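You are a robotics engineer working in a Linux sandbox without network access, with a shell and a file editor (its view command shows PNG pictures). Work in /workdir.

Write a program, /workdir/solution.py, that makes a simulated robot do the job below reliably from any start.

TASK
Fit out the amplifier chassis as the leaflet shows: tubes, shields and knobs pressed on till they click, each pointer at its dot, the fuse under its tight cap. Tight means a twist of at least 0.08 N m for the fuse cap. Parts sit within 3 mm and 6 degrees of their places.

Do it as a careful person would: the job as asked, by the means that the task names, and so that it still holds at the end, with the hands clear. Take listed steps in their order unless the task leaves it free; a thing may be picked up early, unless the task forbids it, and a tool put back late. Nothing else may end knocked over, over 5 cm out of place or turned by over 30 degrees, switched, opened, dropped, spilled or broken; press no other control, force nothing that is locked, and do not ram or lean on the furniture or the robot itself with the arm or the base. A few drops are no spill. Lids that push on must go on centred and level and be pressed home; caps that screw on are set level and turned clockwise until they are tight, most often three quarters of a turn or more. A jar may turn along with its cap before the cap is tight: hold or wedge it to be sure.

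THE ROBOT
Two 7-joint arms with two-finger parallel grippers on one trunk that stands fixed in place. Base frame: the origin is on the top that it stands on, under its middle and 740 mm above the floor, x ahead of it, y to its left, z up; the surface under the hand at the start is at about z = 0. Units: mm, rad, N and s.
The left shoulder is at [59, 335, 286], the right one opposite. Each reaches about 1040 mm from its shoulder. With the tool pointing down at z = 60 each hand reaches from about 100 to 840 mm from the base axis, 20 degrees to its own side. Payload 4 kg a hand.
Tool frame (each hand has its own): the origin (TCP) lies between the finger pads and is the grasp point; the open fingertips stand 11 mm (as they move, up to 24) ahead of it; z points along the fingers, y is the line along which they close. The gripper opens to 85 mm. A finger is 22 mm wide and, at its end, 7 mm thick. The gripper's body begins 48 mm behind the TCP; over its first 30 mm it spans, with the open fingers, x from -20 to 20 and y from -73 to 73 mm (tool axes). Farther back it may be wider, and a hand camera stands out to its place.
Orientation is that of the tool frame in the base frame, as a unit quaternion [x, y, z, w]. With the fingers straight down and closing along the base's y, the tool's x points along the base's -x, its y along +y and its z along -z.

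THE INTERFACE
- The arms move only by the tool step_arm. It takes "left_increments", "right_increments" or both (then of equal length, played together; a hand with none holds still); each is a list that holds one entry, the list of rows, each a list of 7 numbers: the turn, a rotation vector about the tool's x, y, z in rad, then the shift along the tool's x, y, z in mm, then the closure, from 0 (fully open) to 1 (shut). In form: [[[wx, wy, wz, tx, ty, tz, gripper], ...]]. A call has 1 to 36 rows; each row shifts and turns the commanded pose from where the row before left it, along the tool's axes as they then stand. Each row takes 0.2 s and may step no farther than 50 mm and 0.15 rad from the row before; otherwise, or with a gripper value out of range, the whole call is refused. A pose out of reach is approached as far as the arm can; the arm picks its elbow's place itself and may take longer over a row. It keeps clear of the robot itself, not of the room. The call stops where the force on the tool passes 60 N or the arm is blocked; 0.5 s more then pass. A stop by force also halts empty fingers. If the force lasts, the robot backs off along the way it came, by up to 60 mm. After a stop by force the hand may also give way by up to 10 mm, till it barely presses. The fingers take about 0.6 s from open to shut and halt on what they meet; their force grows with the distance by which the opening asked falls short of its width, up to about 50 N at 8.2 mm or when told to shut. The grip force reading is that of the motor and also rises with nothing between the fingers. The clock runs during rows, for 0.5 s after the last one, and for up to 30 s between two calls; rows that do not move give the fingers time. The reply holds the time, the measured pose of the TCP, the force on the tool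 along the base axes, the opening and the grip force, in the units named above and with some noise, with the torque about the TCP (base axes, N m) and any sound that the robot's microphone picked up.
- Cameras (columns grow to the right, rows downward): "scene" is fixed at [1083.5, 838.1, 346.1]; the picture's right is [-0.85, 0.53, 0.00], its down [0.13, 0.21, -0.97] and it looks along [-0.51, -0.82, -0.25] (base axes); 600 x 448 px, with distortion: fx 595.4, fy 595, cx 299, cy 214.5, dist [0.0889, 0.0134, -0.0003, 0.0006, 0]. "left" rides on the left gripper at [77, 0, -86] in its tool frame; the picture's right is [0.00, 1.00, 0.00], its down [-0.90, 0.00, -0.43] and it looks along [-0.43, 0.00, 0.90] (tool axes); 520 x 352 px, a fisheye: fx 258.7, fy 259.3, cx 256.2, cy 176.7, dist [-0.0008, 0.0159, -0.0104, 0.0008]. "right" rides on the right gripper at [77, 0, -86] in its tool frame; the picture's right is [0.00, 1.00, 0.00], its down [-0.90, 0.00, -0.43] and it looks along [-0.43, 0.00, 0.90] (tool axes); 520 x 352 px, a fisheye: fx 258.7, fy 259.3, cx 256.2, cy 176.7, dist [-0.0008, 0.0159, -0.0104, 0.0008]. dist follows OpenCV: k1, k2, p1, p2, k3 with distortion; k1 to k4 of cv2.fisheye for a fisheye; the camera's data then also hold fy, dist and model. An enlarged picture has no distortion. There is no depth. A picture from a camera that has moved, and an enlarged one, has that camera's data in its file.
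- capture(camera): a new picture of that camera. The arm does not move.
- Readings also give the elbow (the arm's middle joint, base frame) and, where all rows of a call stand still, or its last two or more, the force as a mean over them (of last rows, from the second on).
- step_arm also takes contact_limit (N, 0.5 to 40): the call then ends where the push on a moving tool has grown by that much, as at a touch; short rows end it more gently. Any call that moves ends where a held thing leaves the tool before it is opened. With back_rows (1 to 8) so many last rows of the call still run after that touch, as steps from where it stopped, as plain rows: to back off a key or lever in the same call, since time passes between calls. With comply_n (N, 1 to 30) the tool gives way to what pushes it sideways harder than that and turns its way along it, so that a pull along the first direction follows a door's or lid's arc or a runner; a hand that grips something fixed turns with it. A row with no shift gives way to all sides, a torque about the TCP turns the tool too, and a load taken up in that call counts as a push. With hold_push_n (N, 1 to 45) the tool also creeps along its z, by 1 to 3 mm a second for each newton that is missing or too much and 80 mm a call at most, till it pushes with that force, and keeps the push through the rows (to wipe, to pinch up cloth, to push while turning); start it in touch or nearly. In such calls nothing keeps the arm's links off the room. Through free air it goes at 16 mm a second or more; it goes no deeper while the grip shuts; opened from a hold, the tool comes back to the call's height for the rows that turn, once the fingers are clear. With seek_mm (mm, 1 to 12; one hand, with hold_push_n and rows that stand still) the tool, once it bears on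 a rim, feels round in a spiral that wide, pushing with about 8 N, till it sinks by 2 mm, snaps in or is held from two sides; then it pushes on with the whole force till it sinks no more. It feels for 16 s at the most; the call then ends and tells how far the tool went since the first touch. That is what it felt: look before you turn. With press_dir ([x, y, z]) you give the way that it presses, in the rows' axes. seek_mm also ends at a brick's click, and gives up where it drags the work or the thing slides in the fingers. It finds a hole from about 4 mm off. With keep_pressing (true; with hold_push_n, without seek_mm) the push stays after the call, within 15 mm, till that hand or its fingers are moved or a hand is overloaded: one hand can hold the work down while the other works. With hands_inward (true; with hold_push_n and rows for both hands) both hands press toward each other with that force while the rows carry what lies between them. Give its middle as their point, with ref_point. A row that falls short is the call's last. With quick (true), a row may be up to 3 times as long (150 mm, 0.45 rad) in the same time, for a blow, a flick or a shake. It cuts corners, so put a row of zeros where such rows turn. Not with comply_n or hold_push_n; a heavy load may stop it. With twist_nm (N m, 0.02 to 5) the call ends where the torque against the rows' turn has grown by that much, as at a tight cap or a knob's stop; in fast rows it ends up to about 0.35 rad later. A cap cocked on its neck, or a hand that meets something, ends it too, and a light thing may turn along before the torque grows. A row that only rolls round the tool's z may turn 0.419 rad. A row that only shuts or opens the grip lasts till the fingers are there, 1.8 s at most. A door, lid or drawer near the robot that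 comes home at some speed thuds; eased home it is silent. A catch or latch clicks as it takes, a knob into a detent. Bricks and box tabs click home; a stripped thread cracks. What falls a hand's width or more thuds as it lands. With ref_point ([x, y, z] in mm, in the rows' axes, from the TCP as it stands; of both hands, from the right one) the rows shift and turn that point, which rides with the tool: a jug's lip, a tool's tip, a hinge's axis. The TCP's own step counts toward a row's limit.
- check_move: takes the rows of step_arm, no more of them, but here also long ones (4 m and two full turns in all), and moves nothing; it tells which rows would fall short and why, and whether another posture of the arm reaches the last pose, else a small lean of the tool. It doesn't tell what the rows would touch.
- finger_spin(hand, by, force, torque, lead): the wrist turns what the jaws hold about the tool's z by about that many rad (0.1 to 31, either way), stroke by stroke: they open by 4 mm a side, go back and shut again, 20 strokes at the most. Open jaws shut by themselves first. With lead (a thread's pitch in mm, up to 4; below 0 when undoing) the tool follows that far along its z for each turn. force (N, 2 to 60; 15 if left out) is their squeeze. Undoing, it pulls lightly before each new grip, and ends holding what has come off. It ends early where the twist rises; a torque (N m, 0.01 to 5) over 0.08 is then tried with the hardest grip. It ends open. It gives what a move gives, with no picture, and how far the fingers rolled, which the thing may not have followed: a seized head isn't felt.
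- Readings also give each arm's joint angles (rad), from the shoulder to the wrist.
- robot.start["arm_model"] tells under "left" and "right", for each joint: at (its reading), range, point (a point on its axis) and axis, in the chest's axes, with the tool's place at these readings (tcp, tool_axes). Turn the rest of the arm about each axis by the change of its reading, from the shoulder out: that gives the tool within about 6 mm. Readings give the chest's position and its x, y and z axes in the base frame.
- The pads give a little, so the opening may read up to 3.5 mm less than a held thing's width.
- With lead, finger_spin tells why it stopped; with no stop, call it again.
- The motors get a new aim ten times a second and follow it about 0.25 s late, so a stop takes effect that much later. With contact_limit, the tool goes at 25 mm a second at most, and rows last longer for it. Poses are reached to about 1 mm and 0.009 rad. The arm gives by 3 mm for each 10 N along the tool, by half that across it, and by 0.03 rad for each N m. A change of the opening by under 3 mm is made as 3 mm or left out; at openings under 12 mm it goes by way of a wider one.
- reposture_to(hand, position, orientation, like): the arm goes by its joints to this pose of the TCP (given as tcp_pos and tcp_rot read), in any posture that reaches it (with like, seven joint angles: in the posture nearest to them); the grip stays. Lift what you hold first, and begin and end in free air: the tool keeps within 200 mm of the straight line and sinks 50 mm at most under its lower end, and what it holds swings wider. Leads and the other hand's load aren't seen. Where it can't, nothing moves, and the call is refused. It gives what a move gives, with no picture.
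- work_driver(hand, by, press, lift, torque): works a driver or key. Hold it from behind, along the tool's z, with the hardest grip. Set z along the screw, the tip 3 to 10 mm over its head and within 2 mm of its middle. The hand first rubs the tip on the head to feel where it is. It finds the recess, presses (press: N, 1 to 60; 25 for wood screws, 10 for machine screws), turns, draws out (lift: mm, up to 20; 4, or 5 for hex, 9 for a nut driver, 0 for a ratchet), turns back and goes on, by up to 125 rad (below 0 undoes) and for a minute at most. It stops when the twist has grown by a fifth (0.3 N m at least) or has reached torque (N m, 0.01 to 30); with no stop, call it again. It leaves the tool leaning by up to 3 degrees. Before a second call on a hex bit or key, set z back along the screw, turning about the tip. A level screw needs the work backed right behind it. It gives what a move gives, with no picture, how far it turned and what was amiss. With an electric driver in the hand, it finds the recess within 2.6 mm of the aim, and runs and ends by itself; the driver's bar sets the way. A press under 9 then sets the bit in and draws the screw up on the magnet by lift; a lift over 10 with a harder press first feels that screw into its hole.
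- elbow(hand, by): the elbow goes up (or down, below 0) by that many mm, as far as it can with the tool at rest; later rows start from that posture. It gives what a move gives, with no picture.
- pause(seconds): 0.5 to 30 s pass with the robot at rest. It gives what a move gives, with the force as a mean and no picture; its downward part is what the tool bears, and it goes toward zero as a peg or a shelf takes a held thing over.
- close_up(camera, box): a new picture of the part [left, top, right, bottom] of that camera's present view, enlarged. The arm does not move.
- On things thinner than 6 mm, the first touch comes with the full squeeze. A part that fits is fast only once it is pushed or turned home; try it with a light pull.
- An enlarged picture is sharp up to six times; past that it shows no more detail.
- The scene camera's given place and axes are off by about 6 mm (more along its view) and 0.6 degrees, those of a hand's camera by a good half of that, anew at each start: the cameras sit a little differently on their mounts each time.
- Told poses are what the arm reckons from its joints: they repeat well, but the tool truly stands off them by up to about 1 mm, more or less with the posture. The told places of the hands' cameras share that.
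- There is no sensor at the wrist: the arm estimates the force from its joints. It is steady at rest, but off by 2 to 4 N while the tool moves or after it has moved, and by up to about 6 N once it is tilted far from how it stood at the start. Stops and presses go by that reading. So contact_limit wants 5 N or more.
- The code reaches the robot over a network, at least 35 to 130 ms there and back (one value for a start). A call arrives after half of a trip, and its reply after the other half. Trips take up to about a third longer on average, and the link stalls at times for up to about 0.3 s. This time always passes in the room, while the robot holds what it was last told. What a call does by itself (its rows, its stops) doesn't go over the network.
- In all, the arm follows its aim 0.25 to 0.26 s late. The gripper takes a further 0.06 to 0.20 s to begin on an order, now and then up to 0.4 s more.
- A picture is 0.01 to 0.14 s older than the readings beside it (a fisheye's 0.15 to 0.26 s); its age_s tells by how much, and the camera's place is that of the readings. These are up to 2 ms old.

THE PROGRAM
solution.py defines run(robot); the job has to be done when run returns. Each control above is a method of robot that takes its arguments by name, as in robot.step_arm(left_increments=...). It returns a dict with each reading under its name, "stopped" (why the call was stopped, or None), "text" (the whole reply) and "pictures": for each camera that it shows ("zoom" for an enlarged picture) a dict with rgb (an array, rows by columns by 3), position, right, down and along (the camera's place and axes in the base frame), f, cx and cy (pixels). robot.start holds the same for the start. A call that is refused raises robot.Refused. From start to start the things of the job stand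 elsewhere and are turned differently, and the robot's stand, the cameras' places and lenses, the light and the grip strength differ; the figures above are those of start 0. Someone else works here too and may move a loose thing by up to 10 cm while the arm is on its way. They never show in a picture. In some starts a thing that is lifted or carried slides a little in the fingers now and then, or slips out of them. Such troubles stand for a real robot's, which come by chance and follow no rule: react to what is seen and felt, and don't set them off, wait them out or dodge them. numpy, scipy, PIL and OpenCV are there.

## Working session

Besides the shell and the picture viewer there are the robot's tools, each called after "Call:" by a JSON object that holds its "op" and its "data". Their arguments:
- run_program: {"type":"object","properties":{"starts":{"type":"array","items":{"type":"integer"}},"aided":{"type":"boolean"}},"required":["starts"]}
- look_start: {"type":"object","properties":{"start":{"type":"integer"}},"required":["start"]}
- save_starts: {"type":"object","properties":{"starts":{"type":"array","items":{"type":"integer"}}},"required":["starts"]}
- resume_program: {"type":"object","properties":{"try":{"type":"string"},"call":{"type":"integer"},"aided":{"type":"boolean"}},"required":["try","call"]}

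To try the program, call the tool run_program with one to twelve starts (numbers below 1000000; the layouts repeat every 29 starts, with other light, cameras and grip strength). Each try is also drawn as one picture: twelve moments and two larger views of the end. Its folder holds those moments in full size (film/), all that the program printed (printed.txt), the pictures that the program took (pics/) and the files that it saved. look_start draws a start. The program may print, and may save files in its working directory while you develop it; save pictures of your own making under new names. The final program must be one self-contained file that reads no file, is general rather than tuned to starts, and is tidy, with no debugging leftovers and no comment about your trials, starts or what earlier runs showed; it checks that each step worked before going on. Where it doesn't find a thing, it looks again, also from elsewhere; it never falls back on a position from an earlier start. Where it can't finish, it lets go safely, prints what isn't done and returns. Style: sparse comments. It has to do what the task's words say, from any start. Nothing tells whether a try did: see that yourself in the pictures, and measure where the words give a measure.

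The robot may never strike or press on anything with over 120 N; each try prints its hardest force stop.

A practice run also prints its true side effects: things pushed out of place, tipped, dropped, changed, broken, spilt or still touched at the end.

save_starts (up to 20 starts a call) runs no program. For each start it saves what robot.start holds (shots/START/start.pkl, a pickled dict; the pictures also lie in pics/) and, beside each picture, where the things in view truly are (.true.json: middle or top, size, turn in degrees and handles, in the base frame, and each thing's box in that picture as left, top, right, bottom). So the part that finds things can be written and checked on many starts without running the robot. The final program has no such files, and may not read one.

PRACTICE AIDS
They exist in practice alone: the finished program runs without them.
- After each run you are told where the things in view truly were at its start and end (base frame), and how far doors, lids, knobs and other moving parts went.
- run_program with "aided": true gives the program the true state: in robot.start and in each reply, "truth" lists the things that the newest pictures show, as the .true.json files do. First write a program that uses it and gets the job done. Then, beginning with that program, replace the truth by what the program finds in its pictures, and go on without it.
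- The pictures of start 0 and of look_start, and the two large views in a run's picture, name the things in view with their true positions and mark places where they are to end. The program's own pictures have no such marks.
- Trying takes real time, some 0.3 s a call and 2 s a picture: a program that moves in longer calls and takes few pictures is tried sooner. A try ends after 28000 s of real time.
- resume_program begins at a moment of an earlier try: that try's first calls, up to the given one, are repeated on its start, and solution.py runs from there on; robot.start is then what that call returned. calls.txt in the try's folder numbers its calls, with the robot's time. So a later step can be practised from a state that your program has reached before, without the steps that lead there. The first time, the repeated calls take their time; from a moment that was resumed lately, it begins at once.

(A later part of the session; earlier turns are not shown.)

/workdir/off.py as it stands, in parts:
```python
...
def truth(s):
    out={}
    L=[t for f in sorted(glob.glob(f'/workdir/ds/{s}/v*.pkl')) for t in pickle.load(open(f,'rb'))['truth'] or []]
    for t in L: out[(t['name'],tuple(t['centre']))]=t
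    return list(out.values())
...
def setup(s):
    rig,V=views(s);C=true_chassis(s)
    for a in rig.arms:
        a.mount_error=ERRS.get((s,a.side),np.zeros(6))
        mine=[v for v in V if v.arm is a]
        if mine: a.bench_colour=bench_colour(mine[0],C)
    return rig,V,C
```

```bash
cd /workdir && cat src/10_geometry.py src/20_arm.py
```

```text
"""Fits out the tube amplifier chassis. Lengths in mm, angles in degrees unless named rad."""
import itertools
from dataclasses import dataclass, replace
from functools import cached_property

import cv2
import numpy as np
from scipy import ndimage
from scipy.optimize import least_squares
from scipy.spatial.transform import Rotation

UP = np.array([0., 0., 1.])


class Trouble(Exception):
    """A step did not work out."""


# ---------------------------------------------------------------- geometry

def vec(*values):
    return np.array(values, float)


def norm(v):
    return np.linalg.norm(v, axis=-1)


def unit(v):
    return v / np.maximum(norm(v), 1e-9)[..., None]


def wrap(angle, period=360):
    return (angle + period / 2) % period - period / 2


def turn(axis, angle):
    return Rotation.from_rotvec(np.radians(angle)[..., None] * np.eye(3)['xyz'.index(axis)]).as_matrix()


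def heading(v):
    return np.degrees(np.arctan2(v[..., 1], v[..., 0]))


def toward(angle):
    return turn('z', angle)[..., 0]


def lean(azimuth, tilt):
    """Tool axes: fingers down, leaning toward the azimuth; the camera is on top for tilt > 0."""
    return turn('z', azimuth) @ turn('y', -np.asarray(tilt)) @ np.diag([1., -1., -1.])


def grid(*axes):
    return np.stack(np.meshgrid(*axes, indexing='ij'), -1).reshape(-1, len(axes)).astype(float)


@dataclass
class Pose:
    """One frame, or a stack of them."""
    p: np.ndarray
    R: np.ndarray

    def __matmul__(self, other):
        return Pose(self.p + (self.R @ other.p[..., None])[..., 0], self.R @ other.R)

    def __getitem__(self, index):
        return Pose(self.p[index], self.R[index])

    def __add__(self, shift):
        return Pose(self.p + shift, self.R)

    def __sub__(self, shift):
        return Pose(self.p - shift, self.R)

    def inverse(self):
        back = np.swapaxes(self.R, -1, -2)
        return Pose(-(back @ self.p[..., None])[..., 0], back)

    def apply(self, points):
        return points @ np.swapaxes(self.R, -1, -2) + self.p[..., None, :]

    def at(self, x, y, z):
        return self.p + self.R @ vec(x, y, z)

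    @property
    def z(self):
        return self.R[..., 2]

    @property
    def yaw(self):
        return heading(self.R[..., 0])


def placed(x, y, yaw=0., z=0.):
    return Pose(vec(x, y, z), turn('z', yaw))


class Box:
    def __init__(self, frame, xs, ys, zs):
        low, high = np.sort(vec(xs, ys, zs)).T
        self.frame = Pose(frame.at(*(low + high) / 2), frame.R)
        self.half = (high - low) / 2

    def outside(self, local):
        return np.abs(local) - self.half

    def distance(self, points):
        d = self.outside((points - self.frame.p) @ self.frame.R)
        return norm(np.maximum(d, 0)) + np.minimum(d.max(-1), 0)

    def corners(self):
        return self.frame.apply(grid(*[(-h, h) for h in self.half]))


class Rod(Box):
    def __init__(self, frame, radius, zs):
        super().__init__(frame, (-radius, radius), (-radius, radius), zs)

    def outside(self, local):
        return np.stack([norm(local[..., :2]), np.abs(local[..., 2])], -1) - self.half[1:]


def clearance(centres, radii, solids, cap=25.):
    """Least distance, up to cap, of each set of balls (..., M, 3) from the solids and the bench."""
    least = np.minimum(centres[..., 2] - radii, cap)
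    for solid in solids:
        near = norm(centres - solid.frame.p) - radii < norm(solid.half) + cap
        if near.any():
            gaps = solid.distance(centres[near]) - np.broadcast_to(radii, near.shape)[near]
            least[near] = np.minimum(least[near], gaps)
    return least.min(-1)


# ---------------------------------------------------------------- arms

UPPER_ARM, FOREARM, HAND_LENGTH, REACH = 421., 314.4, 309.5, 725.
OPEN = 85.


def fingertip(gap):
    """How far the fingertips stand ahead of the TCP."""
    return np.sqrt(57.5 ** 2 - (gap / 2 - 5.7) ** 2) - 33


def hand_balls(gap):
    """Centres and radii of balls that cover the hand, in tool axes."""
    h, tip = gap / 2, fingertip(gap)
    finger = [(x, h + 3.5, tip - z, 3.5) for x in (-8.3, 0, 8.3) for z in (2.7, 10, 18, 26, 34)]
    finger += [(x, h + 9, tip - z, 4.5) for x in (-4, 4) for z in (10, 20, 30)]
    finger += [(x, h + y, tip - z, 9) for x in (-10, 10) for y, z in ((8, 45), (23, 50))]
    for a in (1 / 3, 2 / 3, 1):
        finger += [(x, (1 - a) * (h + 23) + a * (50 + 0.3 * h), (1 - a) * (tip - 50) - a * (58 + 0.6 * h), 12)
                   for x in (-7, 7)]
        finger += [(x, (1 - a) * (h + 8) + a * 15, (1 - a) * (tip - 45) - a * 75, 11) for x in (-11, 11)]
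    finger += [(0, 20, -85, 26), (60, 30, -155, 26)]
    balls = finger + [(x, -y, z, r) for x, y, z, r in finger]
    balls += [(0, 0, -66, 20), (82, 0, -97, 23), (52, 0, -114, 12), (60, 0, -155, 26)]
    balls += [(x, 0, -112, 30) for x in (-14, 14)] + [(0, 0, -z, 46) for z in (135, 170, 205, 240)]
    balls += [(0, 0, -275, 55), (0, 0, -HAND_LENGTH, 65)]
    balls = np.array(balls)
    return balls[:, :3], balls[:, 3]


class Arm:
    def __init__(self, rig, side):
        self.rig, self.side = rig, side
        start = rig.robot.start
        model, chest = start['arm_model'][side], vec(*start['chest position'])
        self.zero, self.limits = vec(*model['at']), np.abs(model['range'])[:, 1]
        self.points, self.axes = model['point'] + chest, unit(np.array(model['axis']))
        self.tool = Pose(model['tcp'] + chest, Rotation.from_matrix(np.transpose(model['tool_axes'])).as_matrix())
        self.shoulder = vec(*self.points[0, :2], self.points[1, 2])
        self.aim, self.opening = self.pose, OPEN
        self.fisheye = start['pictures'][side]
        self.mount = self.pose.inverse() @ told_pose(self.fisheye)
        self.mount_error, self.bench_colour = np.zeros(6), None

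    def reading(self, name):
        return np.array(self.rig.reply[f'{self.side}_{name}'], float)

    @property
    def pose(self):
        return Pose(self.reading('tcp_pos'), Rotation.from_quat(self.reading('tcp_rot')).as_matrix())

    @property
    def camera(self):
        return self.mount @ nudge(self.mount_error)

    def azimuth(self, point):
        return heading(point - self.shoulder)

    def forward(self, q):
        """Tool pose, joint points and joint axes at the joint angles q (..., 7) in rad."""
        frame, points, axes = Pose(np.zeros(3), np.eye(3)), [], []
        for point, axis, angle in zip(self.points, self.axes, np.moveaxis(q - self.zero, -1, 0)):
            R = Rotation.from_rotvec(angle[..., None] * axis).as_matrix()
            frame = frame @ Pose(point - R @ point, R)
            points.append(frame.at(*point))
            axes.append(frame.R @ axis)
        return frame @ self.tool, np.stack(points, -2), np.stack(axes, -2)

    def outline(self, tool):
        """Wrist, raised elbow and spare reach for tool poses."""
        wrist = tool.p - HAND_LENGTH * tool.z
        span, along = norm(wrist - self.shoulder), unit(wrist - self.shoulder)
        cos = np.clip((UPPER_ARM ** 2 + span ** 2 - FOREARM ** 2) / (2 * UPPER_ARM * span), -1, 1)[..., None]
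        elbow = self.shoulder + UPPER_ARM * (cos * along + np.sqrt(1 - cos ** 2) * unit(UP - along * along[..., 2:]))
        bend = np.arccos(np.clip((unit(wrist - elbow) * tool.z).sum(-1), -1, 1))
        return wrist, elbow, np.minimum(np.minimum(REACH - span, span - 320), 300 * (self.limits[5] - 0.12 - bend))

    def solve(self, tool, spare=0.35):
        """Joint angles for a tool pose with the elbow high and the wrist off its stops, or None."""
        wrist, elbow, slack = self.outline(tool)
        if slack < 0:
            return None
        upper, along = unit(elbow - self.shoulder), unit(wrist - self.shoulder)
        q = np.zeros(7)
        q[0] = np.radians(self.azimuth(wrist)) * self.axes[0, 2]
        q[1] = np.arctan2(upper @ toward(self.azimuth(wrist)), upper[2])
        q[3] = max(np.arccos(np.clip(upper @ unit(wrist - elbow), -1, 1)), 0.3)
        straight, _, axes = self.forward(q)
        F = np.c_[np.cross(axes[5], axes[4]), axes[5], axes[4]]
        M = F.T @ tool.R @ straight.R.T @ F
        sign = 1 if M[0, 2] > -0.2 * abs(M[1, 2]) else -1
        q[4:] = (np.arctan2(sign * M[1, 2], sign * M[0, 2]), sign * np.arccos(np.clip(M[2, 2], -1, 1)),
                 np.arctan2(sign * M[2, 1], -sign * M[2, 0]) * np.sign(axes[6] @ axes[4]))
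        for swivel in (0, 20, -20, 35, -35):
            normal = Rotation.from_rotvec(np.radians(swivel) * along).apply(unit(np.cross(UP, along)))
            found = self.converge(q, tool, normal)
            if found is not None and (self.limits - np.abs(found) > [0.2, 0.1, 0.2, 0.1, 0.3, 0.1, spare]).all() \
                    and abs(found[5]) > 0.25 and found[3] > 0.2:
                return found
        return None

    def converge(self, q, tool, normal):
        for _ in range(25):
            now, points, axes = self.forward(q)
            error = np.r_[(tool.p - now.p) / 300, Rotation.from_matrix(tool.R @ now.R.T).as_rotvec(),
                          (points[1] - points[3]) @ normal / 300]
            if norm(error) < 1e-3:
                return wrap(q, 2 * np.pi)
            J = np.r_[np.cross(axes, now.p - points).T / 300, axes.T,
                      [np.cross(axes, points[3] - points) @ normal / 300 * (np.arange(7) < 3)]]
            step = np.linalg.solve(J.T @ J + 1e-5 * np.eye(7), J.T @ error)
            q = q + step / max(1, np.abs(step).max() / 0.4)
        return None

    def room(self, tool, gap, solids, load=None, joints=None):
        """Clearance of hand, forearm and load (balls in tool axes) at the tool poses."""
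        centres, radii = hand_balls(gap)
        if load is not None:
            centres, radii = np.r_[centres, load[0]], np.r_[radii, load[1]]
        wrist, elbow = joints or self.outline(tool)[:2]
        forearm = wrist[..., None, :] + np.linspace(0.15, 1, 7)[:, None] * (elbow - wrist)[..., None, :]
        return clearance(np.concatenate([tool.apply(centres), forearm], -2), np.r_[radii, [65] * 7], solids)

    def follow(self, poses, still=0, **options):
        """Sends the aim through the poses; True if it got to the end."""
        rows, closure = [], float(np.clip(1 - self.opening / OPEN, 0, 1))
        for pose in poses:
            step = self.aim.inverse() @ pose
            rows.append([*Rotation.from_matrix(step.R).as_rotvec().tolist(), *step.p.tolist(), closure])
            self.aim = pose
        rows += [[0.] * 6 + [closure]] * still
        for first in range(0, len(rows), 36):
            reply = self.rig.call('step_arm', **{f'{self.side}_increments': [rows[first:first + 36]]}, **options)
            if reply['stopped'] or 'as far as the arm can' in reply['text']:
                self.aim = self.pose
                return False
        return True

    def move(self, goal, step=20., still=0, **options):
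        start = self.aim
        swing = Rotation.from_matrix(start.R.T @ goal.R).as_rotvec()
        count = int(max(norm(goal.p - start.p) / step, norm(swing) / 0.12)) + 1
        return self.follow([Pose(start.p + a * (goal.p - start.p), start.R @ Rotation.from_rotvec(a * swing).as_matrix())
                            for a in np.arange(1, count + 1) / count], still, **options)

    def grip(self, gap):
        self.opening = gap
        self.follow([], still=1)
        return float(self.reading('finger_gap'))

    def swing_is_clear(self, a, b, solids, load):
        q = np.linspace(a, b, int(np.abs(b - a).max() / 0.03) + 3)
        tool, points, _ = self.forward(q)
        room = self.room(tool, float(self.reading('finger_gap')), solids, load, (points[:, 5], points[:, 3]))
        away = np.minimum(np.abs(q - a).max(1), np.abs(q - b).max(1))
        return (room >= np.minimum(min(room[0], room[-1]) - 2 + 60 * away, 18)).all()

    def raised(self, tool, height):
        """Joint angles at about that height over the pose, drawn in as far as the reach demands."""
        inward = -toward(self.azimuth(tool.p))
        for back in range(0, 300, 30):
            q = self.solve(tool + max(height - tool.p[2], 0) * UP + back * inward)
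            if q is not None:
                return q
        return None

    def travel(self, goal, solids, load=None):
        """Goes by the joints to the goal, over whatever is in the way."""
        start, end = self.reading('joint angles'), self.solve(goal)
        if end is None:
            raise Trouble('a pose is out of reach')
        for height in (0, 160, 220, 280, 350, 430):
            a, b = (self.raised(tool, height) if tool.p[2] < height else None for tool in (self.pose, goal))
            for via in ([a], [b], [a, b]):
                path = [start] + [q for q in via if q is not None] + [end]
                if all(self.swing_is_clear(*leg, solids, load) for leg in zip(path, path[1:])):
                    for leg in zip(path, path[1:]):
                        self.swing(*leg, goal if leg[1] is end else None)
                    return
        raise Trouble('no free way for the arm')

    def swing(self, a, b, goal=None):
        way = self.forward(np.linspace(a, b, 21))[0]
        bulge = norm(way.p - np.linspace(way.p[0], way.p[-1], 21)).max()
        if bulge > 150 or way.p[:, 2].min() < way.p[[0, -1], 2].min() - 35:
            self.swing(a, (a + b) / 2)
            self.swing((a + b) / 2, b, goal)
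            return
        goal = goal or way[-1]
        reply = self.rig.call('reposture_to', hand=self.side, position=goal.p.tolist(),
                              orientation=Rotation.from_matrix(goal.R).as_quat().tolist(), like=b.tolist())
        if reply['stopped'] or norm(self.pose.p - goal.p) > 5:
            self.aim = self.pose
            raise Trouble('the arm was held up on its way')
        self.aim = goal

    def look(self, centre=None, radius=None):
        """A picture from this hand: all of it, or enlarged to a ball round the centre."""
        if centre is None:
            return View(self.rig.call('capture', camera=self.side)['pictures'][self.side], self)
        eye = self.pose @ self.camera
        rim = centre + radius * vec((1, 0, 0), (-1, 0, 0), (0, 1, 0), (0, -1, 0)) @ eye.R.T
        pixels = project(self.fisheye, eye, rim)
        size = self.fisheye['rgb'].shape[1::-1]
        low = np.clip(pixels.min(0), 0, np.subtract(size, 40))
        box = np.r_[low, np.clip(pixels.max(0), low + 40, size)]
        return View(self.rig.call('close_up', camera=self.side, box=box.round().astype(int).tolist())['pictures']['zoom'],
                    self)


class Rig:
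    """The robot, its latest readings and what it has heard."""

    def __init__(self, robot):
        self.robot, self.reply, self.sounds = robot, robot.start, []
        self.arms = [Arm(self, 'left'), Arm(self, 'right')]

    def call(self, name, **arguments):
        try:
            reply = getattr(self.robot, name)(**arguments)
        except self.robot.Refused as refusal:
            raise Trouble(f'{name} was refused: {refusal}') from None
        if 'left_tcp_pos' in reply:
            self.reply = reply
        self.sounds += [line for line in reply['text'].splitlines() if line.startswith('heard')]
        return reply
```

```bash
cd /workdir && cat src/30_view.py src/40_chassis.py
```

```text
# ---------------------------------------------------------------- pictures

def told_pose(picture):
    R = np.c_[picture['right'], picture['down'], picture['along']]
    return Pose(vec(*picture['position']), Rotation.from_matrix(R).as_matrix())


def nudge(error):
    """A small displacement: three shifts, then three turns in degrees."""
    return Pose(error[:3], Rotation.from_rotvec(np.radians(error[3:])).as_matrix())


def project(lens, eye, points):
    local = (points - eye.p) @ eye.R
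    flat, depth = local[..., :2], local[..., 2:]
    if lens.get('model') == 'fisheye':
        angle = np.arctan2(norm(flat)[..., None], depth)
        flat = unit(flat) * angle * np.polyval([*lens['dist'][::-1], 1], np.minimum(angle, 1.3) ** 2)
    else:
        flat = flat / np.maximum(depth, 1)
    return flat * [lens['f'], lens.get('fy', lens['f'])] + [lens['cx'], lens['cy']]


def sample(image, pixels):
    pixels = np.clip(pixels, -1e4, 1e4).astype(np.float32)
    return cv2.remap(image, pixels[..., 0], pixels[..., 1], cv2.INTER_LINEAR, borderMode=cv2.BORDER_REPLICATE)


class View:
    def __init__(self, picture, arm):
        self.lens, self.arm, self.told = picture, arm, told_pose(picture)
        self.image = cv2.GaussianBlur(picture['rgb'].astype(np.float32), (0, 0), 0.6)
        self.free = np.ones(self.image.shape[:2], np.uint8)
        self.free[[0, 1, -2, -1]] = self.free[:, [0, 1, -2, -1]] = 0
        self.mask_fingers(float(arm.reading('finger_gap')))

    @property
    def eye(self):
        return self.told @ nudge(self.arm.mount_error)

    @property
    def tool(self):
        return self.told @ self.arm.mount.inverse()

    @cached_property
    def colours(self):
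        """The picture's opponent colours less the bench's."""
        colours = opponents(self.image)
        seen = cv2.blur(colours, (5, 5))[self.free > 0][::5]
        bench = self.arm.bench_colour
        for width in (0.05, 0.04, 0.03):
            near = (np.abs(seen - bench) < [1.5, width, 3 * width]).all(1)
            if near.mean() > 0.04:
                bench = np.median(seen[near], 0)
        return colours - bench.astype(np.float32)

    @cached_property
    def surfaces(self):
        """Two masks: bare bench, and what is white, grey or black."""
        light, red, blue = cv2.split(cv2.GaussianBlur(self.colours, (0, 0), 1.2))
        return np.dstack([(np.abs(red) < 0.05) & (np.abs(blue) < 0.15) & (light > -0.9),
                          (np.abs(red - 0.13) < 0.075) & (np.abs(blue + 0.03) < 0.2)]).astype(np.float32)

    def project(self, points):
        return project(self.lens, self.eye, points)

    def pick(self, image, points):
        return sample(image, self.project(points).reshape(len(points), -1, 2)).reshape(*points.shape[:-1], -1)

    def mask_fingers(self, gap):
        h, tip, slack = gap / 2, fingertip(gap), 1 if self.arm.mount_error.any() else 6
        blocks = [(11, h, h + 8, tip, tip - 38), (8, h, h + 14, tip - 5, tip - 38), (20, h - 2, h + 36, tip - 36, -75),
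                  (20, 0, h, -47, -75)]
        for (x, near, far, front, back), side in itertools.product(blocks, (-1, 1)):
            corners = grid(np.linspace(-x - slack, x + slack, 3), side * np.linspace(near - slack, far + slack, 3),
                           np.linspace(back, front + slack, 3))
            outline = cv2.convexHull(self.project(self.tool.apply(corners)).round().astype(np.int32))
            cv2.fillConvexPoly(self.free, outline, 0)

    def shows(self, points, solids=()):
        """Which points are in the picture with nothing in front of them."""
        pixels = self.project(points).round().astype(int)
        rows, columns = self.free.shape
        seen = self.free[pixels[..., 1].clip(0, rows - 1), pixels[..., 0].clip(0, columns - 1)] > 0
        for solid in solids:
            eye = (self.eye.p - solid.frame.p) @ solid.frame.R
            ray = (points - self.eye.p) @ solid.frame.R + 1e-9
            a, b = (-solid.half - eye) / ray, (solid.half - eye) / ray
            enter, leave = np.minimum(a, b).max(-1), np.maximum(a, b).min(-1)
            seen &= (enter > leave) | (enter > 0.999) | (leave < 0)
        return seen

    def find_edges(self, points, outward, tangents, tints, reach):
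        """Looks across model edges for the strongest step; a tint is the colour step outward, or zero for any.

        Returns the strengths, the pixels found and the picture's directions across the edges.
        """
        pixels = self.project(points)
        along = unit(self.project(points + 0.1 * tangents) - pixels)
        across = along[:, ::-1] * [1, -1]
        across *= np.sign(((self.project(points + 0.1 * outward) - pixels) * across).sum(1) + 1e-12)[:, None]
        span = np.maximum(reach * self.lens['f'] / norm(points - self.eye.p), 2)
        count = 2 * int(min(span.max(), 30)) + 5
        offsets = span[:, None] * np.linspace(-1, 1, count)
        line = pixels[:, None] + offsets[..., None] * across[:, None]
        profile = sum(sample(self.image, line + shift * along[:, None]) for shift in (-1, 0, 1)) / 3
        pitch = offsets[:, 1] - offsets[:, 0]
        step = np.gradient(profile, axis=1) / (pitch[:, None, None] * (profile.mean((1, 2), keepdims=True) + 25))
        strength = np.where(tints.any(1)[:, None], np.einsum('nkc,nc->nk', step, unit(tints)), norm(step))
        best, rows = strength[:, 1:-1].argmax(1) + 1, np.arange(len(points))
        before, peak, after = (strength[rows, best + k] for k in (-1, 0, 1))
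        fine = np.clip(0.5 * (after - before) / np.maximum(2 * peak - before - after, 1e-6), -1, 1)
        found = pixels + (offsets[rows, best] + fine * pitch)[:, None] * across
        return np.where(peak >= np.maximum(before, after), peak, 0), found, across


class Sheet:
    """A level raster over the bench: rows run along x, columns along y."""

    def __init__(self, xs, ys, pitch):
        self.pitch, self.origin = pitch, vec(xs[0], ys[0])
        self.xy = np.stack(np.meshgrid(np.arange(*xs, pitch), np.arange(*ys, pitch), indexing='ij'), -1)

    def points(self, z):
        return np.dstack([self.xy, np.full(self.xy.shape[:2], z)])

    def cell(self, points):
        index = ((points[..., :2] - self.origin) / self.pitch).round().astype(int)
        return tuple(np.moveaxis(index.clip(0, np.subtract(self.xy.shape[:2], 1)), -1, 0))


def opponents(rgb):
    """Log brightness, red against green, blue against yellow."""
    r, g, b = np.moveaxis(np.log(np.asarray(rgb, np.float32) + 12), -1, 0)
    return np.stack([(r + g + b) / 3, r - g, b - (r + g) / 2], -1)


def best_match(image, draw, radius, sheet, yaws):
    """Score and pose of the best match of a pattern; draw(x, y) gives its channels and where it counts."""
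    steps = np.arange(-int(radius / sheet.pitch), int(radius / sheet.pitch) + 1) * sheet.pitch
    x, y = np.meshgrid(steps, steps, indexing='ij')
    border = len(steps) // 2
    image = cv2.copyMakeBorder(image.astype(np.float32), *[border] * 4, cv2.BORDER_REPLICATE)
    best = (-1, None)
    for yaw in yaws:
        c, s, _ = toward(yaw)
        pattern, mask = draw(c * x + s * y, c * y - s * x)
        score = cv2.matchTemplate(image, pattern.astype(np.float32), cv2.TM_CCOEFF_NORMED, mask=mask.astype(np.uint8))
        score[~(np.abs(score) <= 1)] = -1
        cell = np.unravel_index(score.argmax(), score.shape)
        if score[cell] > best[0]:
            best = (score[cell], placed(*sheet.xy[cell], yaw))
    return best


# ---------------------------------------------------------------- the chassis
# Its frame: origin on the bench under the middle of the row of small sockets, x toward the knobs.

DECK = 54.
OCTALS = [(-58, -60), (-58, 0), (-58, 60)]
NOVALS = [(0, -30), (0, 30), (0, 90)]
SHAFTS = [(56, -90), (56, -30), (56, 30), (56, 90)]
DOTS = [(32.5, y) for _, y in SHAFTS]
HOLDER = (10, -125)
BRIGHTER, DARKER, REDDER = (1, 1, 1), (-1, -1, -1), (1, -0.5, -0.5)


def chassis_solids(frame):
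    solids = [Box(frame, (-96, 95), (-180, 180), (0, DECK))]
    for side in (-1, 1):
        solids += [Box(frame, (-70, -42), (95 * side, 168 * side), (0, 115)),
                   Box(frame, (-86, -24), (104 * side, 155 * side), (0, 111))]
    for places, radius, top in ((OCTALS, 18, 66), (NOVALS, 11.5, 63.5), (SHAFTS, 3.2, 70.5), ([HOLDER], 11, 75)):
        solids += [Rod(frame @ placed(*place), radius, (DECK - 1, top)) for place in places]
    return solids


def draw_chassis(x, y):
    rgb = np.full(x.shape + (3,), (120, 120, 90))
    rgb[(np.abs(x) < 95) & (np.abs(y) < 180)] = (165, 140, 105)
    rgb[(np.abs(x - 57) < 31) & (np.abs(y) < 174)] = (85, 90, 80)
    rgb[(np.abs(x + 56) < 28) & (np.abs(np.abs(y) - 132) < 34)] = (60, 48, 38)
    dark = (50, 38, 28)
    for places, radius, colour in ((OCTALS, 18, (220, 195, 150)), (OCTALS, 10, dark), (NOVALS, 11.5, (150, 85, 42)),
                                   (NOVALS, 6.5, dark), (SHAFTS[:1], 17.5, (190, 60, 40)), (SHAFTS[1:3], 17.5, (75, 60, 48)),
                                   (SHAFTS[3:], 17.5, (220, 180, 115)), ([HOLDER], 11, dark)):
        for a, b in places:
            rgb[np.hypot(x - a, y - b) < radius] = colour
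    return cv2.GaussianBlur(opponents(rgb) * [1, 2, 2], (0, 0), 0.8), (np.abs(x) < 102) & (np.abs(y) < 186)


def spot_chassis(view):
    sheet = Sheet((400, 900), (view.eye.p[1] - 520, view.eye.p[1] + 520), 5)
    score, rough = best_match(opponents(view.pick(view.image, sheet.points(DECK + 4))) * [1, 2, 2], draw_chassis, 215, sheet,
                              range(0, 360, 8))
    sheet = Sheet(rough.p[0] + vec(-230, 230), rough.p[1] + vec(-230, 230), 2.5)
    return best_match(opponents(view.pick(view.image, sheet.points(DECK + 4))) * [1, 2, 2], draw_chassis, 215, sheet,
                      rough.yaw + np.arange(-6, 6.1, 1.5))


def chassis_edges():
    """Points, outward directions and colour steps of the deck's edges, in the chassis frame."""
    edges = []
    for places, radius, z, tint in ((DOTS, 3.5, DECK, DARKER), (SHAFTS[:1], 17.5, DECK, np.negative(REDDER)),
                                    (SHAFTS[1:3], 17.5, DECK, (0, 1, 1)), (SHAFTS[3:], 17.5, DECK, DARKER),
                                    (OCTALS, 10, 65.6, BRIGHTER), (NOVALS, 6.65, 63.4, (1, 0.4, 0.1))):
        ways = toward(np.arange(0, 360, 15 if radius > 5 else 22.5))
        edges += [(vec(*place, z) + radius * way, way, tint) for place in places for way in ways]
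    for side in (-1, 1):
        edges += [((57 + side * 30.93, y, DECK), (side, 0, 0), BRIGHTER) for y in np.linspace(-168, 168, 36)]
        edges += [((x, side * 173.8, DECK), (0, side, 0), BRIGHTER) for x in np.linspace(31, 83, 8)]
    return [np.array(column, float) for column in zip(*edges)]


def match_chassis(view, frame, reach, solids):
    """Deck points whose edges were found, those pixels and the directions across them."""
    local, outward, tints = chassis_edges()
    points, outward = frame.apply(local), outward @ frame.R.T
    strength, pixels, across = view.find_edges(points, outward, np.cross(UP, outward), tints, reach)
    seen = view.shows(points + UP, solids)
    good = seen & (strength > 0.035)
    return local[good], pixels[good], across[good], seen.sum()


def fit_chassis(view, frame, solids=(), reaches=(4, 2.5, 1.2, 0.8)):
    """The chassis frame as this view shows it, and the share of its visible edges that agree."""
    for reach in reaches:
        local, pixels, across, seen = match_chassis(view, frame, reach, solids)
        if len(local) < 30:
            return frame, 0.
        scale = norm(frame.apply(local) - view.eye.p) / view.lens['f']

        def moved(v):
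            return frame @ placed(v[0], v[1], v[3], v[2])

        def misses(v):
            miss = ((view.project(moved(v).apply(local)) - pixels) * across).sum(1) * scale
            return np.r_[miss, 0.15 * moved(v).p[2], 0.02 * v]

        fit = least_squares(misses, np.zeros(4), loss='cauchy', f_scale=reach / 4)
        frame = moved(fit.x)
    return frame, (np.abs(fit.fun[:-5]) < 0.5).sum() / seen


def calibrate(arm, views, frame, solids):
    """Finds how the hand's camera sits on its mount from views of the chassis; returns the chassis frame."""
    matches = []
    for view in views:
        seen, share = fit_chassis(view, frame, solids, (9, 6, 4, 2.5, 1.2))
        if share > 0.45:
            matches.append((view, *match_chassis(view, seen, 1, solids)[:3]))
    if len(matches) < 3:
        raise Trouble('too few clear views of the chassis')

    def misses(v):
        chassis, shifts = frame @ placed(*v[6:9]), v[9:].reshape(-1, 3)
        terms = [0.3 * v[:3] / 4, 0.3 * v[3:6] / 0.4, 0.3 * shifts.ravel() / 0.4]
        for (view, local, pixels, across), shift in zip(matches, shifts):
            eye = view.told @ nudge(v[:6]) + shift
            miss = ((project(view.lens, eye, chassis.apply(local)) - pixels) * across).sum(1)
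            terms.append(0.3 * np.arcsinh(miss / 0.3) / 3)
        return np.concatenate(terms)

    fit = least_squares(misses, np.r_[arm.mount_error, np.zeros(3 + 3 * len(matches))])
    arm.mount_error = fit.x[:6]
    return frame @ placed(*fit.x[6:9])
```

```bash
cd /workdir && cat src/50_bench.py off.py t5.py dev/hooks.py dev/survey.py build.py
```

```text
# ---------------------------------------------------------------- the bench and what stands on it

RACK_TOP = 20.
RACK_LARGE = [(-45, y) for y in (-58, 0, 58)]
RACK_SMALL = [(20, y) for y in (-58, 0, 58)]
RACK_FUSE = [(62, 29)]
CLUTTER_HEIGHT = 95.


def bench_colour(view, chassis):
    """The commonest colour round the chassis, in opponent colours."""
    points = chassis.apply(grid(np.arange(-130, 131, 6), np.arange(-450, 451, 6), [0]))
    colours = opponents(view.pick(view.image, points[view.shows(points, chassis_solids(chassis)[:5])]))
    alike = (np.abs(colours[::7, None] - colours) < [0.6, 0.025, 0.06]).all(-1)
    return np.median(colours[alike[alike.sum(1).argmax()]], 0)


def leaflet_solids(frame):
    """A leaflet's stand: the foot plate, the board that leans back along x, and its two struts."""
    board = frame @ Pose(vec(-94, 0, 0), turn('y', 30.))
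    solids = [Box(frame, (-97, 97), (-210, 210), (0, 3)), Box(board, (-3, 3), (-210, 210), (0, 307))]
    strut = frame @ Pose(vec(92, 0, 0), turn('y', -15.))
    return solids + [Box(strut, (-70, 0), (y - 3, y + 3), (0, 225)) for y in (-140, 140)]


def leaflet_outline(margin):
    """Points along the rims of board and plate, that far outside them."""
    slope = vec(0.5, 0, 0.866)
    points = [vec(-94, y, 0) + (307 + margin) * slope for y in np.linspace(-200, 200, 16)]
    points += [vec(x + np.sign(x) * margin, y, 0) for x in (-97, 97) for y in np.linspace(-200, 200, 12)]
    for y in (-210 - margin, 210 + margin):
        points += [vec(-94, y, 0) + s * slope for s in np.linspace(20, 297, 10)]
        points += [vec(x, y, 0) for x in np.linspace(-80, 87, 6)]
    return np.array(points)


def fit_leaflet(views, frame):
    """Shifts a leaflet till there is paper just inside its outline and none outside; returns the contrast too."""
    for step, margin in ((20, 16), (12, 12), (8, 8), (4, 6), (2, 4), (1, 4)):
        frames = [frame @ placed(*move * [step, step, step / 4]) for move in grid(*[(0, -1, 1)] * 3)]
        score, count = 0, 1
        for view in views:
            inner, outer = (np.array([f.apply(leaflet_outline(m)) for f in frames])
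                            for m in (-margin, margin)) if view is views[0] else (inner, outer)
            seen = view.shows(inner[0]) & view.shows(outer[0])
            paper = view.pick(view.surfaces, inner)[..., 1], view.pick(view.surfaces, outer)[..., 1]
            score, count = score + ((2 * paper[0] - 1 - paper[1]) * seen).sum(1), count + seen.sum()
        frame = frames[score.argmax()]
    return score.max() / count, frame


def draw_footprint(x, y):
    return (np.abs(x) < 97) & (np.abs(y) < 210), (np.abs(x) < 125) & (np.abs(y) < 238)


def draw_rack(x, y):
    wood = (np.abs(x) < 80) & (np.abs(y) < 85)
    for places, radius in ((RACK_LARGE, 11), (RACK_SMALL, 7.5), (RACK_FUSE, 4)):
        for a, b in places:
            wood &= np.hypot(x - a, y - b) > radius
    return wood, (np.abs(x) < 94) & (np.abs(y) < 99)


def spot_rack(view, sheet, yaws):
    light, red, blue = np.moveaxis(view.pick(view.colours, sheet.points(RACK_TOP)), -1, 0)
    wood = np.clip(-blue / 0.3, 0, 1) * np.clip((0.5 - red) / 0.1, 0, 1) * np.clip(1.8 + 2 * light, 0, 1)
    return best_match(wood, draw_rack, 137, sheet, yaws)


def fit_rack(view, frame, turns=(0,)):
    sheet = Sheet(frame.p[0] + vec(-130, 130), frame.p[1] + vec(-130, 130), 1.25)
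    return spot_rack(view, sheet, [frame.yaw + a + b for a in turns for b in np.arange(-6, 6.1, 1)])


class Clutter(Box):
    """Whatever else stands on the bench, as columns over its footprint."""

    def __init__(self, sheet, mask):
        super().__init__(placed(0, 0), (-2000, 2000), (-2000, 2000), (0, CLUTTER_HEIGHT))
        self.sheet = sheet
        self.away = ndimage.distance_transform_edt(~mask) * sheet.pitch if mask.any() else np.full(mask.shape, 99.)

    def outside(self, local):
        return np.stack([self.away[self.sheet.cell(local)] - 0.5, local[..., 2] - self.half[2]], -1)


class Bench:
    """A map of the bench from all wide views so far."""

    def __init__(self, chassis):
        self.sheet = Sheet((60, 1000), chassis.p[1] + vec(-760, 640), 4)
        self.views, self.leaflets, self.rack, self.clutter = [], [], None, None
        self.bare = self.top = None

    def covered(self, solids, margin):
        points = self.sheet.points(2)
        return np.any([solid.distance(points) < margin for solid in solids], 0)

    def survey(self, chassis):
        points = self.sheet.points(0)
        seen = np.array([view.shows(points) & (unit(view.eye.p - points)[..., 2] > 0.55) for view in self.views])
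        bare, paper = np.moveaxis([view.pick(view.surfaces, points) for view in self.views], -1, 0) * seen
        self.bare = ndimage.binary_opening(bare.max(0) > 0.5, iterations=1)
        hull = cv2.convexHull(np.argwhere(ndimage.binary_opening(self.bare, iterations=5))[:, ::-1].astype(np.int32))
        self.top = cv2.fillConvexPoly(np.zeros(self.bare.shape, np.uint8), hull, 1) > 0
        self.seen = seen.any(0)
        evidence = np.where(self.bare, -1, paper.sum(0) / np.maximum(seen.sum(0), 1))
        evidence[self.covered(chassis_solids(chassis)[:1], 5) | ~self.top] = -0.5
        self.evidence = evidence.copy()
        self.leaflets = []
        for _ in range(3):
            rough = best_match(evidence, draw_footprint, 270, self.sheet, range(0, 180, 6))[1]
            score, frame = max((fit_leaflet(self.views, rough @ placed(x, 0, yaw)) for yaw in (0, 180)
                                for x in (-40, 0, 40)), key=lambda fit: fit[0])
            self.scores = getattr(self, 'scores', []) + [round(score, 2)]
            if score > 0.3:
                self.leaflets.append(frame)
            evidence[self.covered(leaflet_solids(frame if score > 0.3 else rough)[:1], 10)] = -0.5
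import pickle,glob,json,numpy as np,cv2,types,os
from core import *
from mont import mont
np.set_printoptions(precision=2,suppress=True,linewidth=200)
class FakeRobot:
    class Refused(Exception): pass
    def __init__(s,start): s.start=start
def rig_of(s):
    return Rig(FakeRobot(pickle.load(open(f'/workdir/shots/{s%29}/start.pkl','rb'))))
def load_view(f,rig,own_err=False):
    d=pickle.load(open(f,'rb'));arm=rig.arms[d['side']=='right']
    rig.reply=dict(rig.reply);rig.reply[d['side']+'_finger_gap']=d['gap']
    if own_err: arm.mount_error=d['err']
    v=View(d['pic'],arm);v.d=d;v.name=f;return v
def views(s,rig=None):
    rig=rig or rig_of(s)
    return rig,[load_view(f,rig) for f in sorted(glob.glob(f'/workdir/ds/{s}/v*.pkl'))]
def truth(s):
    out={}
    L=[t for f in sorted(glob.glob(f'/workdir/ds/{s}/v*.pkl')) for t in pickle.load(open(f,'rb'))['truth'] or []]
    for t in L: out[(t['name'],tuple(t['centre']))]=t
    return list(out.values())
def true_chassis(s):
    t=[t for t in truth(s) if 'chassis' in t['name']][0]
    return placed(*t['centre'][:2],t['yaw']-90)@placed(1.2,0)
def bgr(v): return np.ascontiguousarray(v.lens['rgb'][...,::-1]).copy()
def draw_pts(im,v,P,c=(0,255,0),k=1):
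    for q in v.project(np.array(P,float).reshape(-1,3)):
        if np.isfinite(q).all() and np.abs(q).max()<3000: cv2.circle(im,tuple(int(x) for x in np.round((q+.5)*k-.5)),0,c,-1)
def draw_box(im,v,b,c=(0,255,0),k=1):
    C=b.corners()
    for i in range(8):
        for j in (1,2,4):
            if not i&j: draw_pts(im,v,np.linspace(C[i],C[i|j],40),c,k)
ERRS=pickle.load(open('/workdir/errs.pkl','rb')) if os.path.exists('/workdir/errs.pkl') else {}
def setup(s):
    rig,V=views(s);C=true_chassis(s)
    for a in rig.arms:
        a.mount_error=ERRS.get((s,a.side),np.zeros(6))
        mine=[v for v in V if v.arm is a]
        if mine: a.bench_colour=bench_colour(mine[0],C)
    return rig,V,C
from off import *
import time,sys
ims=[]
for s in map(int,sys.argv[1:] or range(29)):
    rig,V,C=setup(s);t=time.time()
    B=Bench(C);B.views=[v for v in V if v.lens.get('model')=='fisheye'];B.survey(C)
    print(s,rig.arms[0].bench_colour,B.scores,[(f.p[:2].round().tolist(),round(f.yaw,1)) for f in B.leaflets],[(t['centre'][:2],t['yaw']) for t in truth(s) if 'leaflet' in t['name']],round(time.time()-t,1))
    im=np.dstack([(B.evidence*120+125).astype(np.uint8)]*3)
    for f in B.leaflets:
        c=B.sheet.cell(f.apply(leaflet_outline(0)));im[c]=(0,0,255)
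    ims.append(im[::-1,::-1])
mont(ims,'v/m.png',5)
import pickle as _pk
_n=[0];_look=Arm.look
def look(self,*a,**k):
    v=_look(self,*a,**k);_n[0]+=1
    import inspect
    tag=inspect.stack()[1].function
    _pk.dump(dict(pic=v.lens,side=self.side,gap=float(self.reading('finger_gap')),err=self.mount_error,mount=(self.mount.p,self.mount.R),tag=tag,truth=self.rig.last_truth,note=getattr(self.rig,'note',None)),open(f'v{_n[0]:03d}.pkl','wb'))
    v.n=_n[0]
    return v
Arm.look=look
_call=Rig.call
def call(self,name,**k):
    r=_call(self,name,**k);self.last_truth=r.get('truth');self.count=getattr(self,'count',0)+1
    extra=[l[:160] for l in r['text'].split('\n') if not l.startswith(('left_','right_','time','chest','taken')) and 'joints allow' not in l and 'times; it' not in l]
    if name in('step_arm','reposture_to','finger_spin'):
        h=k.get('hand') or ('left' if 'left_increments' in k else 'right');a=self.arms[h=='right']
        q=r[h+'_joint angles']
        with open('moves.txt','a') as f: print(self.count,name[:4],h[0],r['time'],r[h+'_tcp_pos'],'e',(a.pose.p-(a.aim.p if name=='step_arm' else k.get('position',a.aim.p))).round(1).tolist(),'F',r[h+'_contact_force'],'Mz',round(float(a.pose.z@r[h+'_moment']),2),'gap',r[h+'_finger_gap'],'q',[round(x,1) for x in q],('dq',round(float(np.abs(np.subtract(q,k['like'])).max()),2)) if 'like' in k else '',extra or '',file=f)
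    if extra: print('  call',self.count,extra)
    return r
Rig.call=call

_MODEL={'left': {'at': [-0.13701, 0.27576, -0.68836, 1.57813, 0.17733, 1.35228, 2.5693], 'range': [[-3.05433, 3.05433], [-2.19911, 2.19911], [-3.05433, 3.05433], [0.03491, 2.53073], [-3.05433, 3.05433], [-2.04204, 2.04204], [-3.05433, 3.05433]], 'point': [[60.0, 330.0, -128.3], [59.3, 335.3, 0.0], [115.1, 349.5, 202.5], [168.7, 351.9, 406.0], [336.6, 236.4, 361.8], [423.5, 180.3, 338.8], [423.2, 180.1, 171.3]], 'axis': [[0.0, 0.0, -1.0], [-0.1365, 0.9906, 0.0], [0.2697, 0.0372, 0.9622], [0.5001, 0.8485, -0.1729], [0.8209, -0.5281, -0.2173], [0.5409, 0.8411, -0.0007], [-0.0008, -0.0003, -1.0]], 'slides': [False, False, False, False, False, False, False], 'tcp': [423.1, 180.1, 29.3], 'tool_axes': [[-1.0, -0.0008, 0.0008], [-0.0008, 1.0, -0.0003], [-0.0008, -0.0003, -1.0]]}, 'right': {'at': [-0.13596, 0.27088, -0.72955, 1.40098, 0.17959, 1.53694, 2.56075], 'range': [[-3.05433, 3.05433], [-2.19911, 2.19911], [-3.05433, 3.05433], [0.03491, 2.53073], [-3.05433, 3.05433], [-2.04204, 2.04204], [-3.05433, 3.05433]], 'point': [[60.0, -330.0, -128.3], [59.3, -335.3, 0.0], [114.2, -349.3, 202.7], [166.5, -351.6, 406.6], [337.2, -232.0, 400.7], [425.6, -173.7, 397.1], [425.6, -173.6, 229.7]], 'axis': [[0.0, 0.0, 1.0], [0.1355, 0.9908, 0.0], [-0.2651, 0.0363, -0.9635], [-0.5352, 0.8257, 0.1783], [-0.8353, -0.5487, 0.0337], [-0.5491, 0.8358, -0.0002], [-0.0003, 0.0001, 1.0]], 'slides': [False, False, False, False, False, False, False], 'tcp': [425.6, -173.6, 87.6], 'tool_axes': [[-1.0, -0.0005, -0.0003], [-0.0005, 1.0, -0.0001], [0.0003, -0.0001, -1.0]]}}
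_init=Rig.__init__
def init(self,robot):
    self.last_truth=robot.start.get('truth')
    if robot.start['time']>0:
        st=dict(robot.pause(seconds=0.5));st['arm_model']=_MODEL
        st['pictures']={s:robot.capture(camera=s)['pictures'][s] for s in('left','right')}
        robot.start=st;self.resumed=True
    _init(self,robot)
    if hasattr(self,'resumed'):
        for a in self.arms: a.opening=0. if a.reading('grasp_force')>20 else float(min(85,a.reading('finger_gap')))
Rig.__init__=init
def vantage(arm,target,dist,solids,opts):
    for az,tilt in opts:
        R=lean(arm.azimuth(target)+az,tilt);tool=Pose(np.zeros(3),R);cam=tool@arm.camera
        tool=tool+(target-dist*cam.z-cam.p)
        if arm.room(tool,OPEN,solids)>15 and arm.solve(tool) is not None:
            return tool
def run(robot):
    rig=Rig(robot);L,Rt=rig.arms
    high=[Box(placed(0,0),(250,1200),(-1200,1200),(0,285))]
    for a in rig.arms: a.move(a.aim+max(0,390-a.aim.p[2])*UP,40)
    Rt.travel(Pose(vec(330,-520,420),lean(-30,10)),high)
    def view(arm,target,dist,opts,radius=None):
        t=vantage(arm,target,dist,high,opts)
        if t is None: print('no vantage',target);return
        arm.travel(t,high);arm.follow([],still=1)
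        return arm.look() if radius is None else arm.look(target,radius)
    v=view(L,vec(650,260,0),470,[(10,25)])
    score,C=spot_chassis(v);print('chassis',score,C.p,C.yaw)
    opts=[(0,t) for t in (25,32,40,48,55)]
    v=view(L,C.p,450,opts,260)
    score,C=spot_chassis(v);print('chassis',score,C.p,C.yaw)
    C,share=fit_chassis(v,C,chassis_solids(C)[1:5]);print(C.p,C.yaw,share)
    C.p[2]=0
    for dx,dy in((60,330),(-130,370)):
        v=view(L,C.p+vec(dx,dy,0),440,opts,270);L.look()
    view(L,vec(450,C.p[1]+120,0),600,opts)
    arm=L if C.p[1]>250 else Rt
    if arm is Rt: L.travel(Pose(vec(330,520,420),lean(30,10)),high)
    view(arm,vec(450,C.p[1]-200,0),600,opts)
    view(arm,vec(450,C.p[1]-480,0),600,opts)
    for dx,dy in((0,-230),(0,-420),(-130,-260)):
        v=view(arm,C.p+vec(dx,dy,0),450,opts,270);arm.look()
import glob,sys
src=''.join(open(f).read() for f in sorted(glob.glob('/workdir/src/*.py')))
open('/workdir/core.py','w').write(src)
for f in sys.argv[1:]: src+='\n\n'+open('/workdir/dev/'+f+'.py').read()
open('/workdir/solution.py','w').write(src.rstrip()+'\n')
```

```bash
cd /workdir && cat shown.py showv.py mont.py && python3 shown.py ds/ 3 1 3,5,10,12,14,8 5 && ls ds/5/
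```

```text
import sys,pickle,glob,cv2,numpy as np
from mont import mont
# shown.py runprefix cols scale n starts...
pre=sys.argv[1];cols=int(sys.argv[2]);sc=float(sys.argv[3]);ns=sys.argv[4].split(',')
ims=[]
for s in sys.argv[5:]:
  for n in ns:
    d=sorted(glob.glob(f'runs/{pre}_start{s}'))[-1]
    v=pickle.load(open(f'{d}/v{int(n):03d}.pkl','rb'));im=np.ascontiguousarray(v['pic']['rgb'][...,::-1]);cv2.putText(im,f's{s} v{n}',(3,16),0,0.6,(0,255,255),2);ims.append(im)
mont(ims,'v/m.png',cols,sc)
import sys,pickle,glob,cv2,numpy as np
from mont import mont
def lv(f): return pickle.load(open(f,'rb'))
if __name__=='__main__':
    d=sys.argv[1];cols=int(sys.argv[2]);sc=float(sys.argv[3]);ns=sys.argv[4:]
    fs=[f'{d}/v{int(n):03d}.pkl' for n in ns] if ns else sorted(glob.glob(d+'/v*.pkl'))
    ims=[]
    for f in fs:
        v=lv(f);im=np.ascontiguousarray(v['pic']['rgb'][...,::-1]);cv2.putText(im,f[-8:-4]+' '+str(v['tag'])+' '+str(v['note'] or ''),(3,12),0,0.45,(0,255,255),1);ims.append(im)
    mont(ims,'v/m.png',cols,sc)
import sys,cv2,numpy as np
def mont(files,out,cols=3,scale=1.0,label=True):
    ims=[]
    for f in files:
        im=cv2.imread(f) if isinstance(f,str) else f.copy()
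        if scale!=1: im=cv2.resize(im,None,fx=scale,fy=scale,interpolation=cv2.INTER_AREA if scale<1 else cv2.INTER_CUBIC)
        if label and isinstance(f,str): cv2.putText(im,f[-28:],(3,12),0,0.4,(0,255,255),1)
        ims.append(im)
    h=max(i.shape[0] for i in ims);w=max(i.shape[1] for i in ims)
    rows=(len(ims)+cols-1)//cols
    M=np.zeros((rows*h,cols*w,3),np.uint8)
    for k,i in enumerate(ims):
        r,c=divmod(k,cols);M[r*h:r*h+i.shape[0],c*w:c*w+i.shape[1]]=i
    cv2.imwrite(out,M)
if __name__=='__main__':
    mont(sys.argv[4:],sys.argv[1],int(sys.argv[2]),float(sys.argv[3]))Traceback (most recent call last):
  File "/workdir/shown.py", line 8, in <module>
    d=sorted(glob.glob(f'runs/{pre}_start{s}'))[-1]
      ~~~~~~~~~~~~~~~~~~~~~~~~~~~~~~~~~~~~~~~~~^^^^
IndexError: list index out of range
```

View /workdir/start0/pics/000_scene.png

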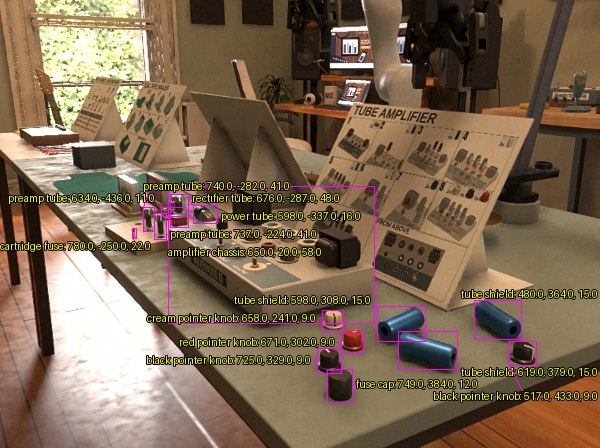

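```bash
cd /workdir && python3 showv.py ds/5 3 1 3 5 10 12 14 8
```

```text
(no output)
```

View /workdir/v/m.png

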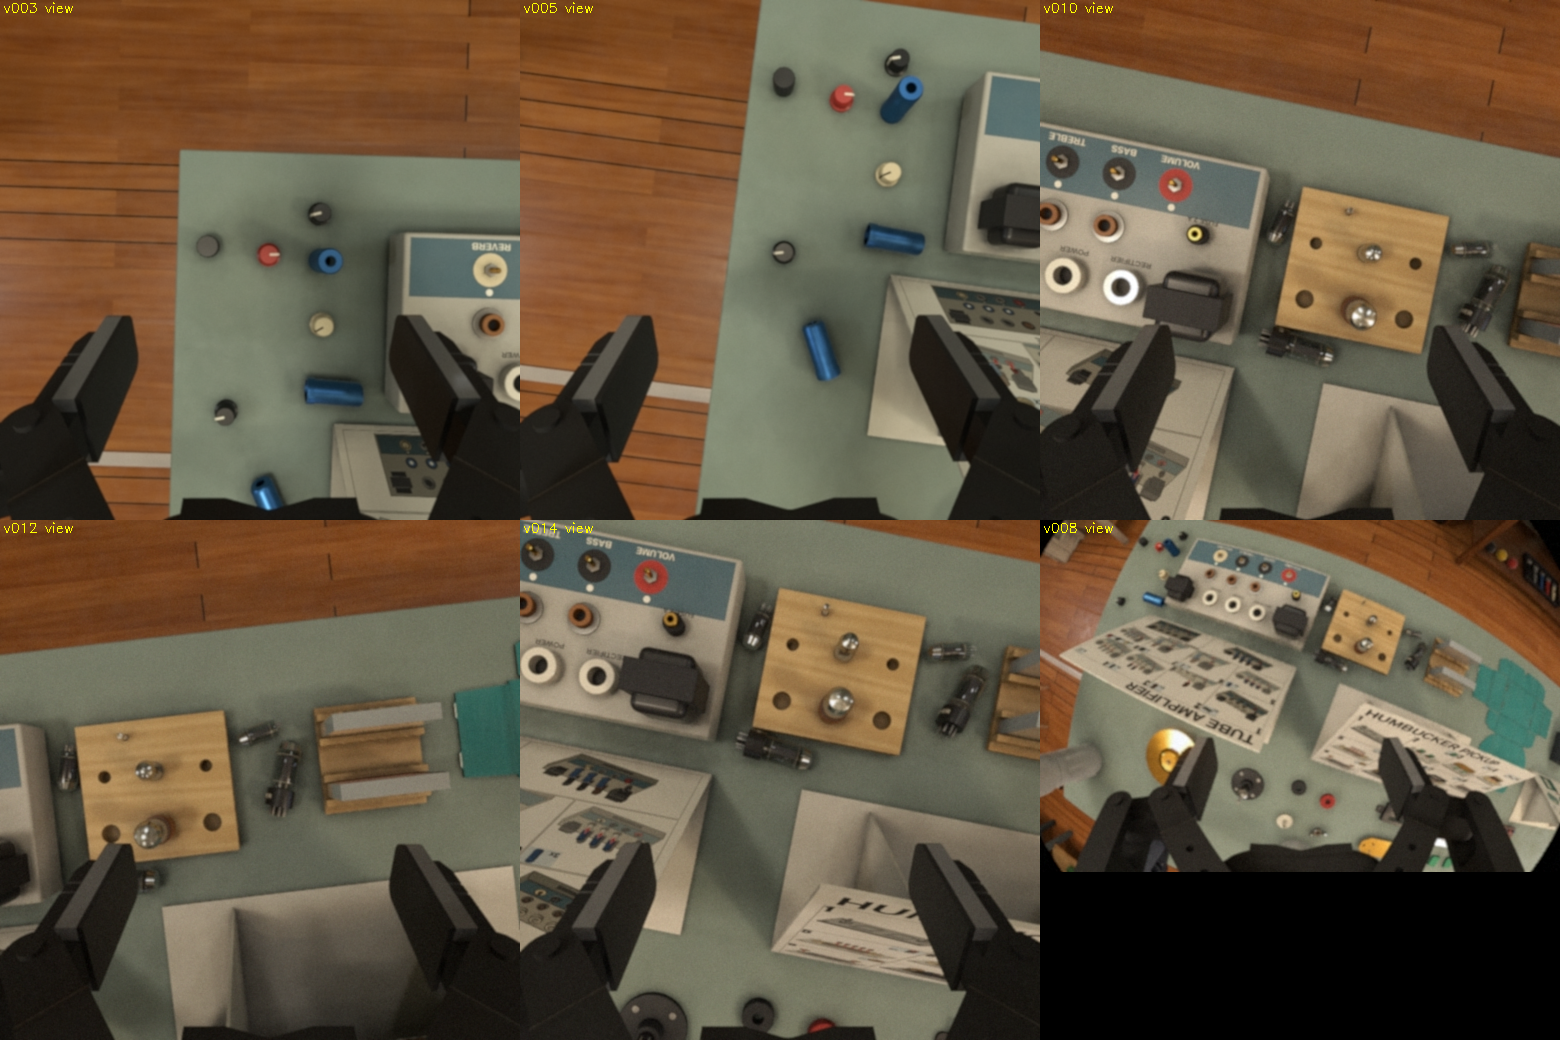

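```bash
cd /workdir && cat > t6.py <<'E'
from off import *
import sys
for s in map(int,sys.argv[1:] or range(29)):
    rig,V,C=setup(s)
    V=[v for v in V if v.lens.get('model')=='fisheye']
    out=[]
    for t in truth(s):
        if 'leaflet' not in t['name']: continue
        print(s,t['name'],t['centre'],t['yaw'],t.get('size'))
E
python3 t6.py 0 1 5 7 28; python3 showv.py ds/1 3 1 7 8 9 11 13 15
```

```text
7 pickup leaflet [474.0, -430.0, 133.0] -90.0 [420.0, 193.0, 265.0]
```

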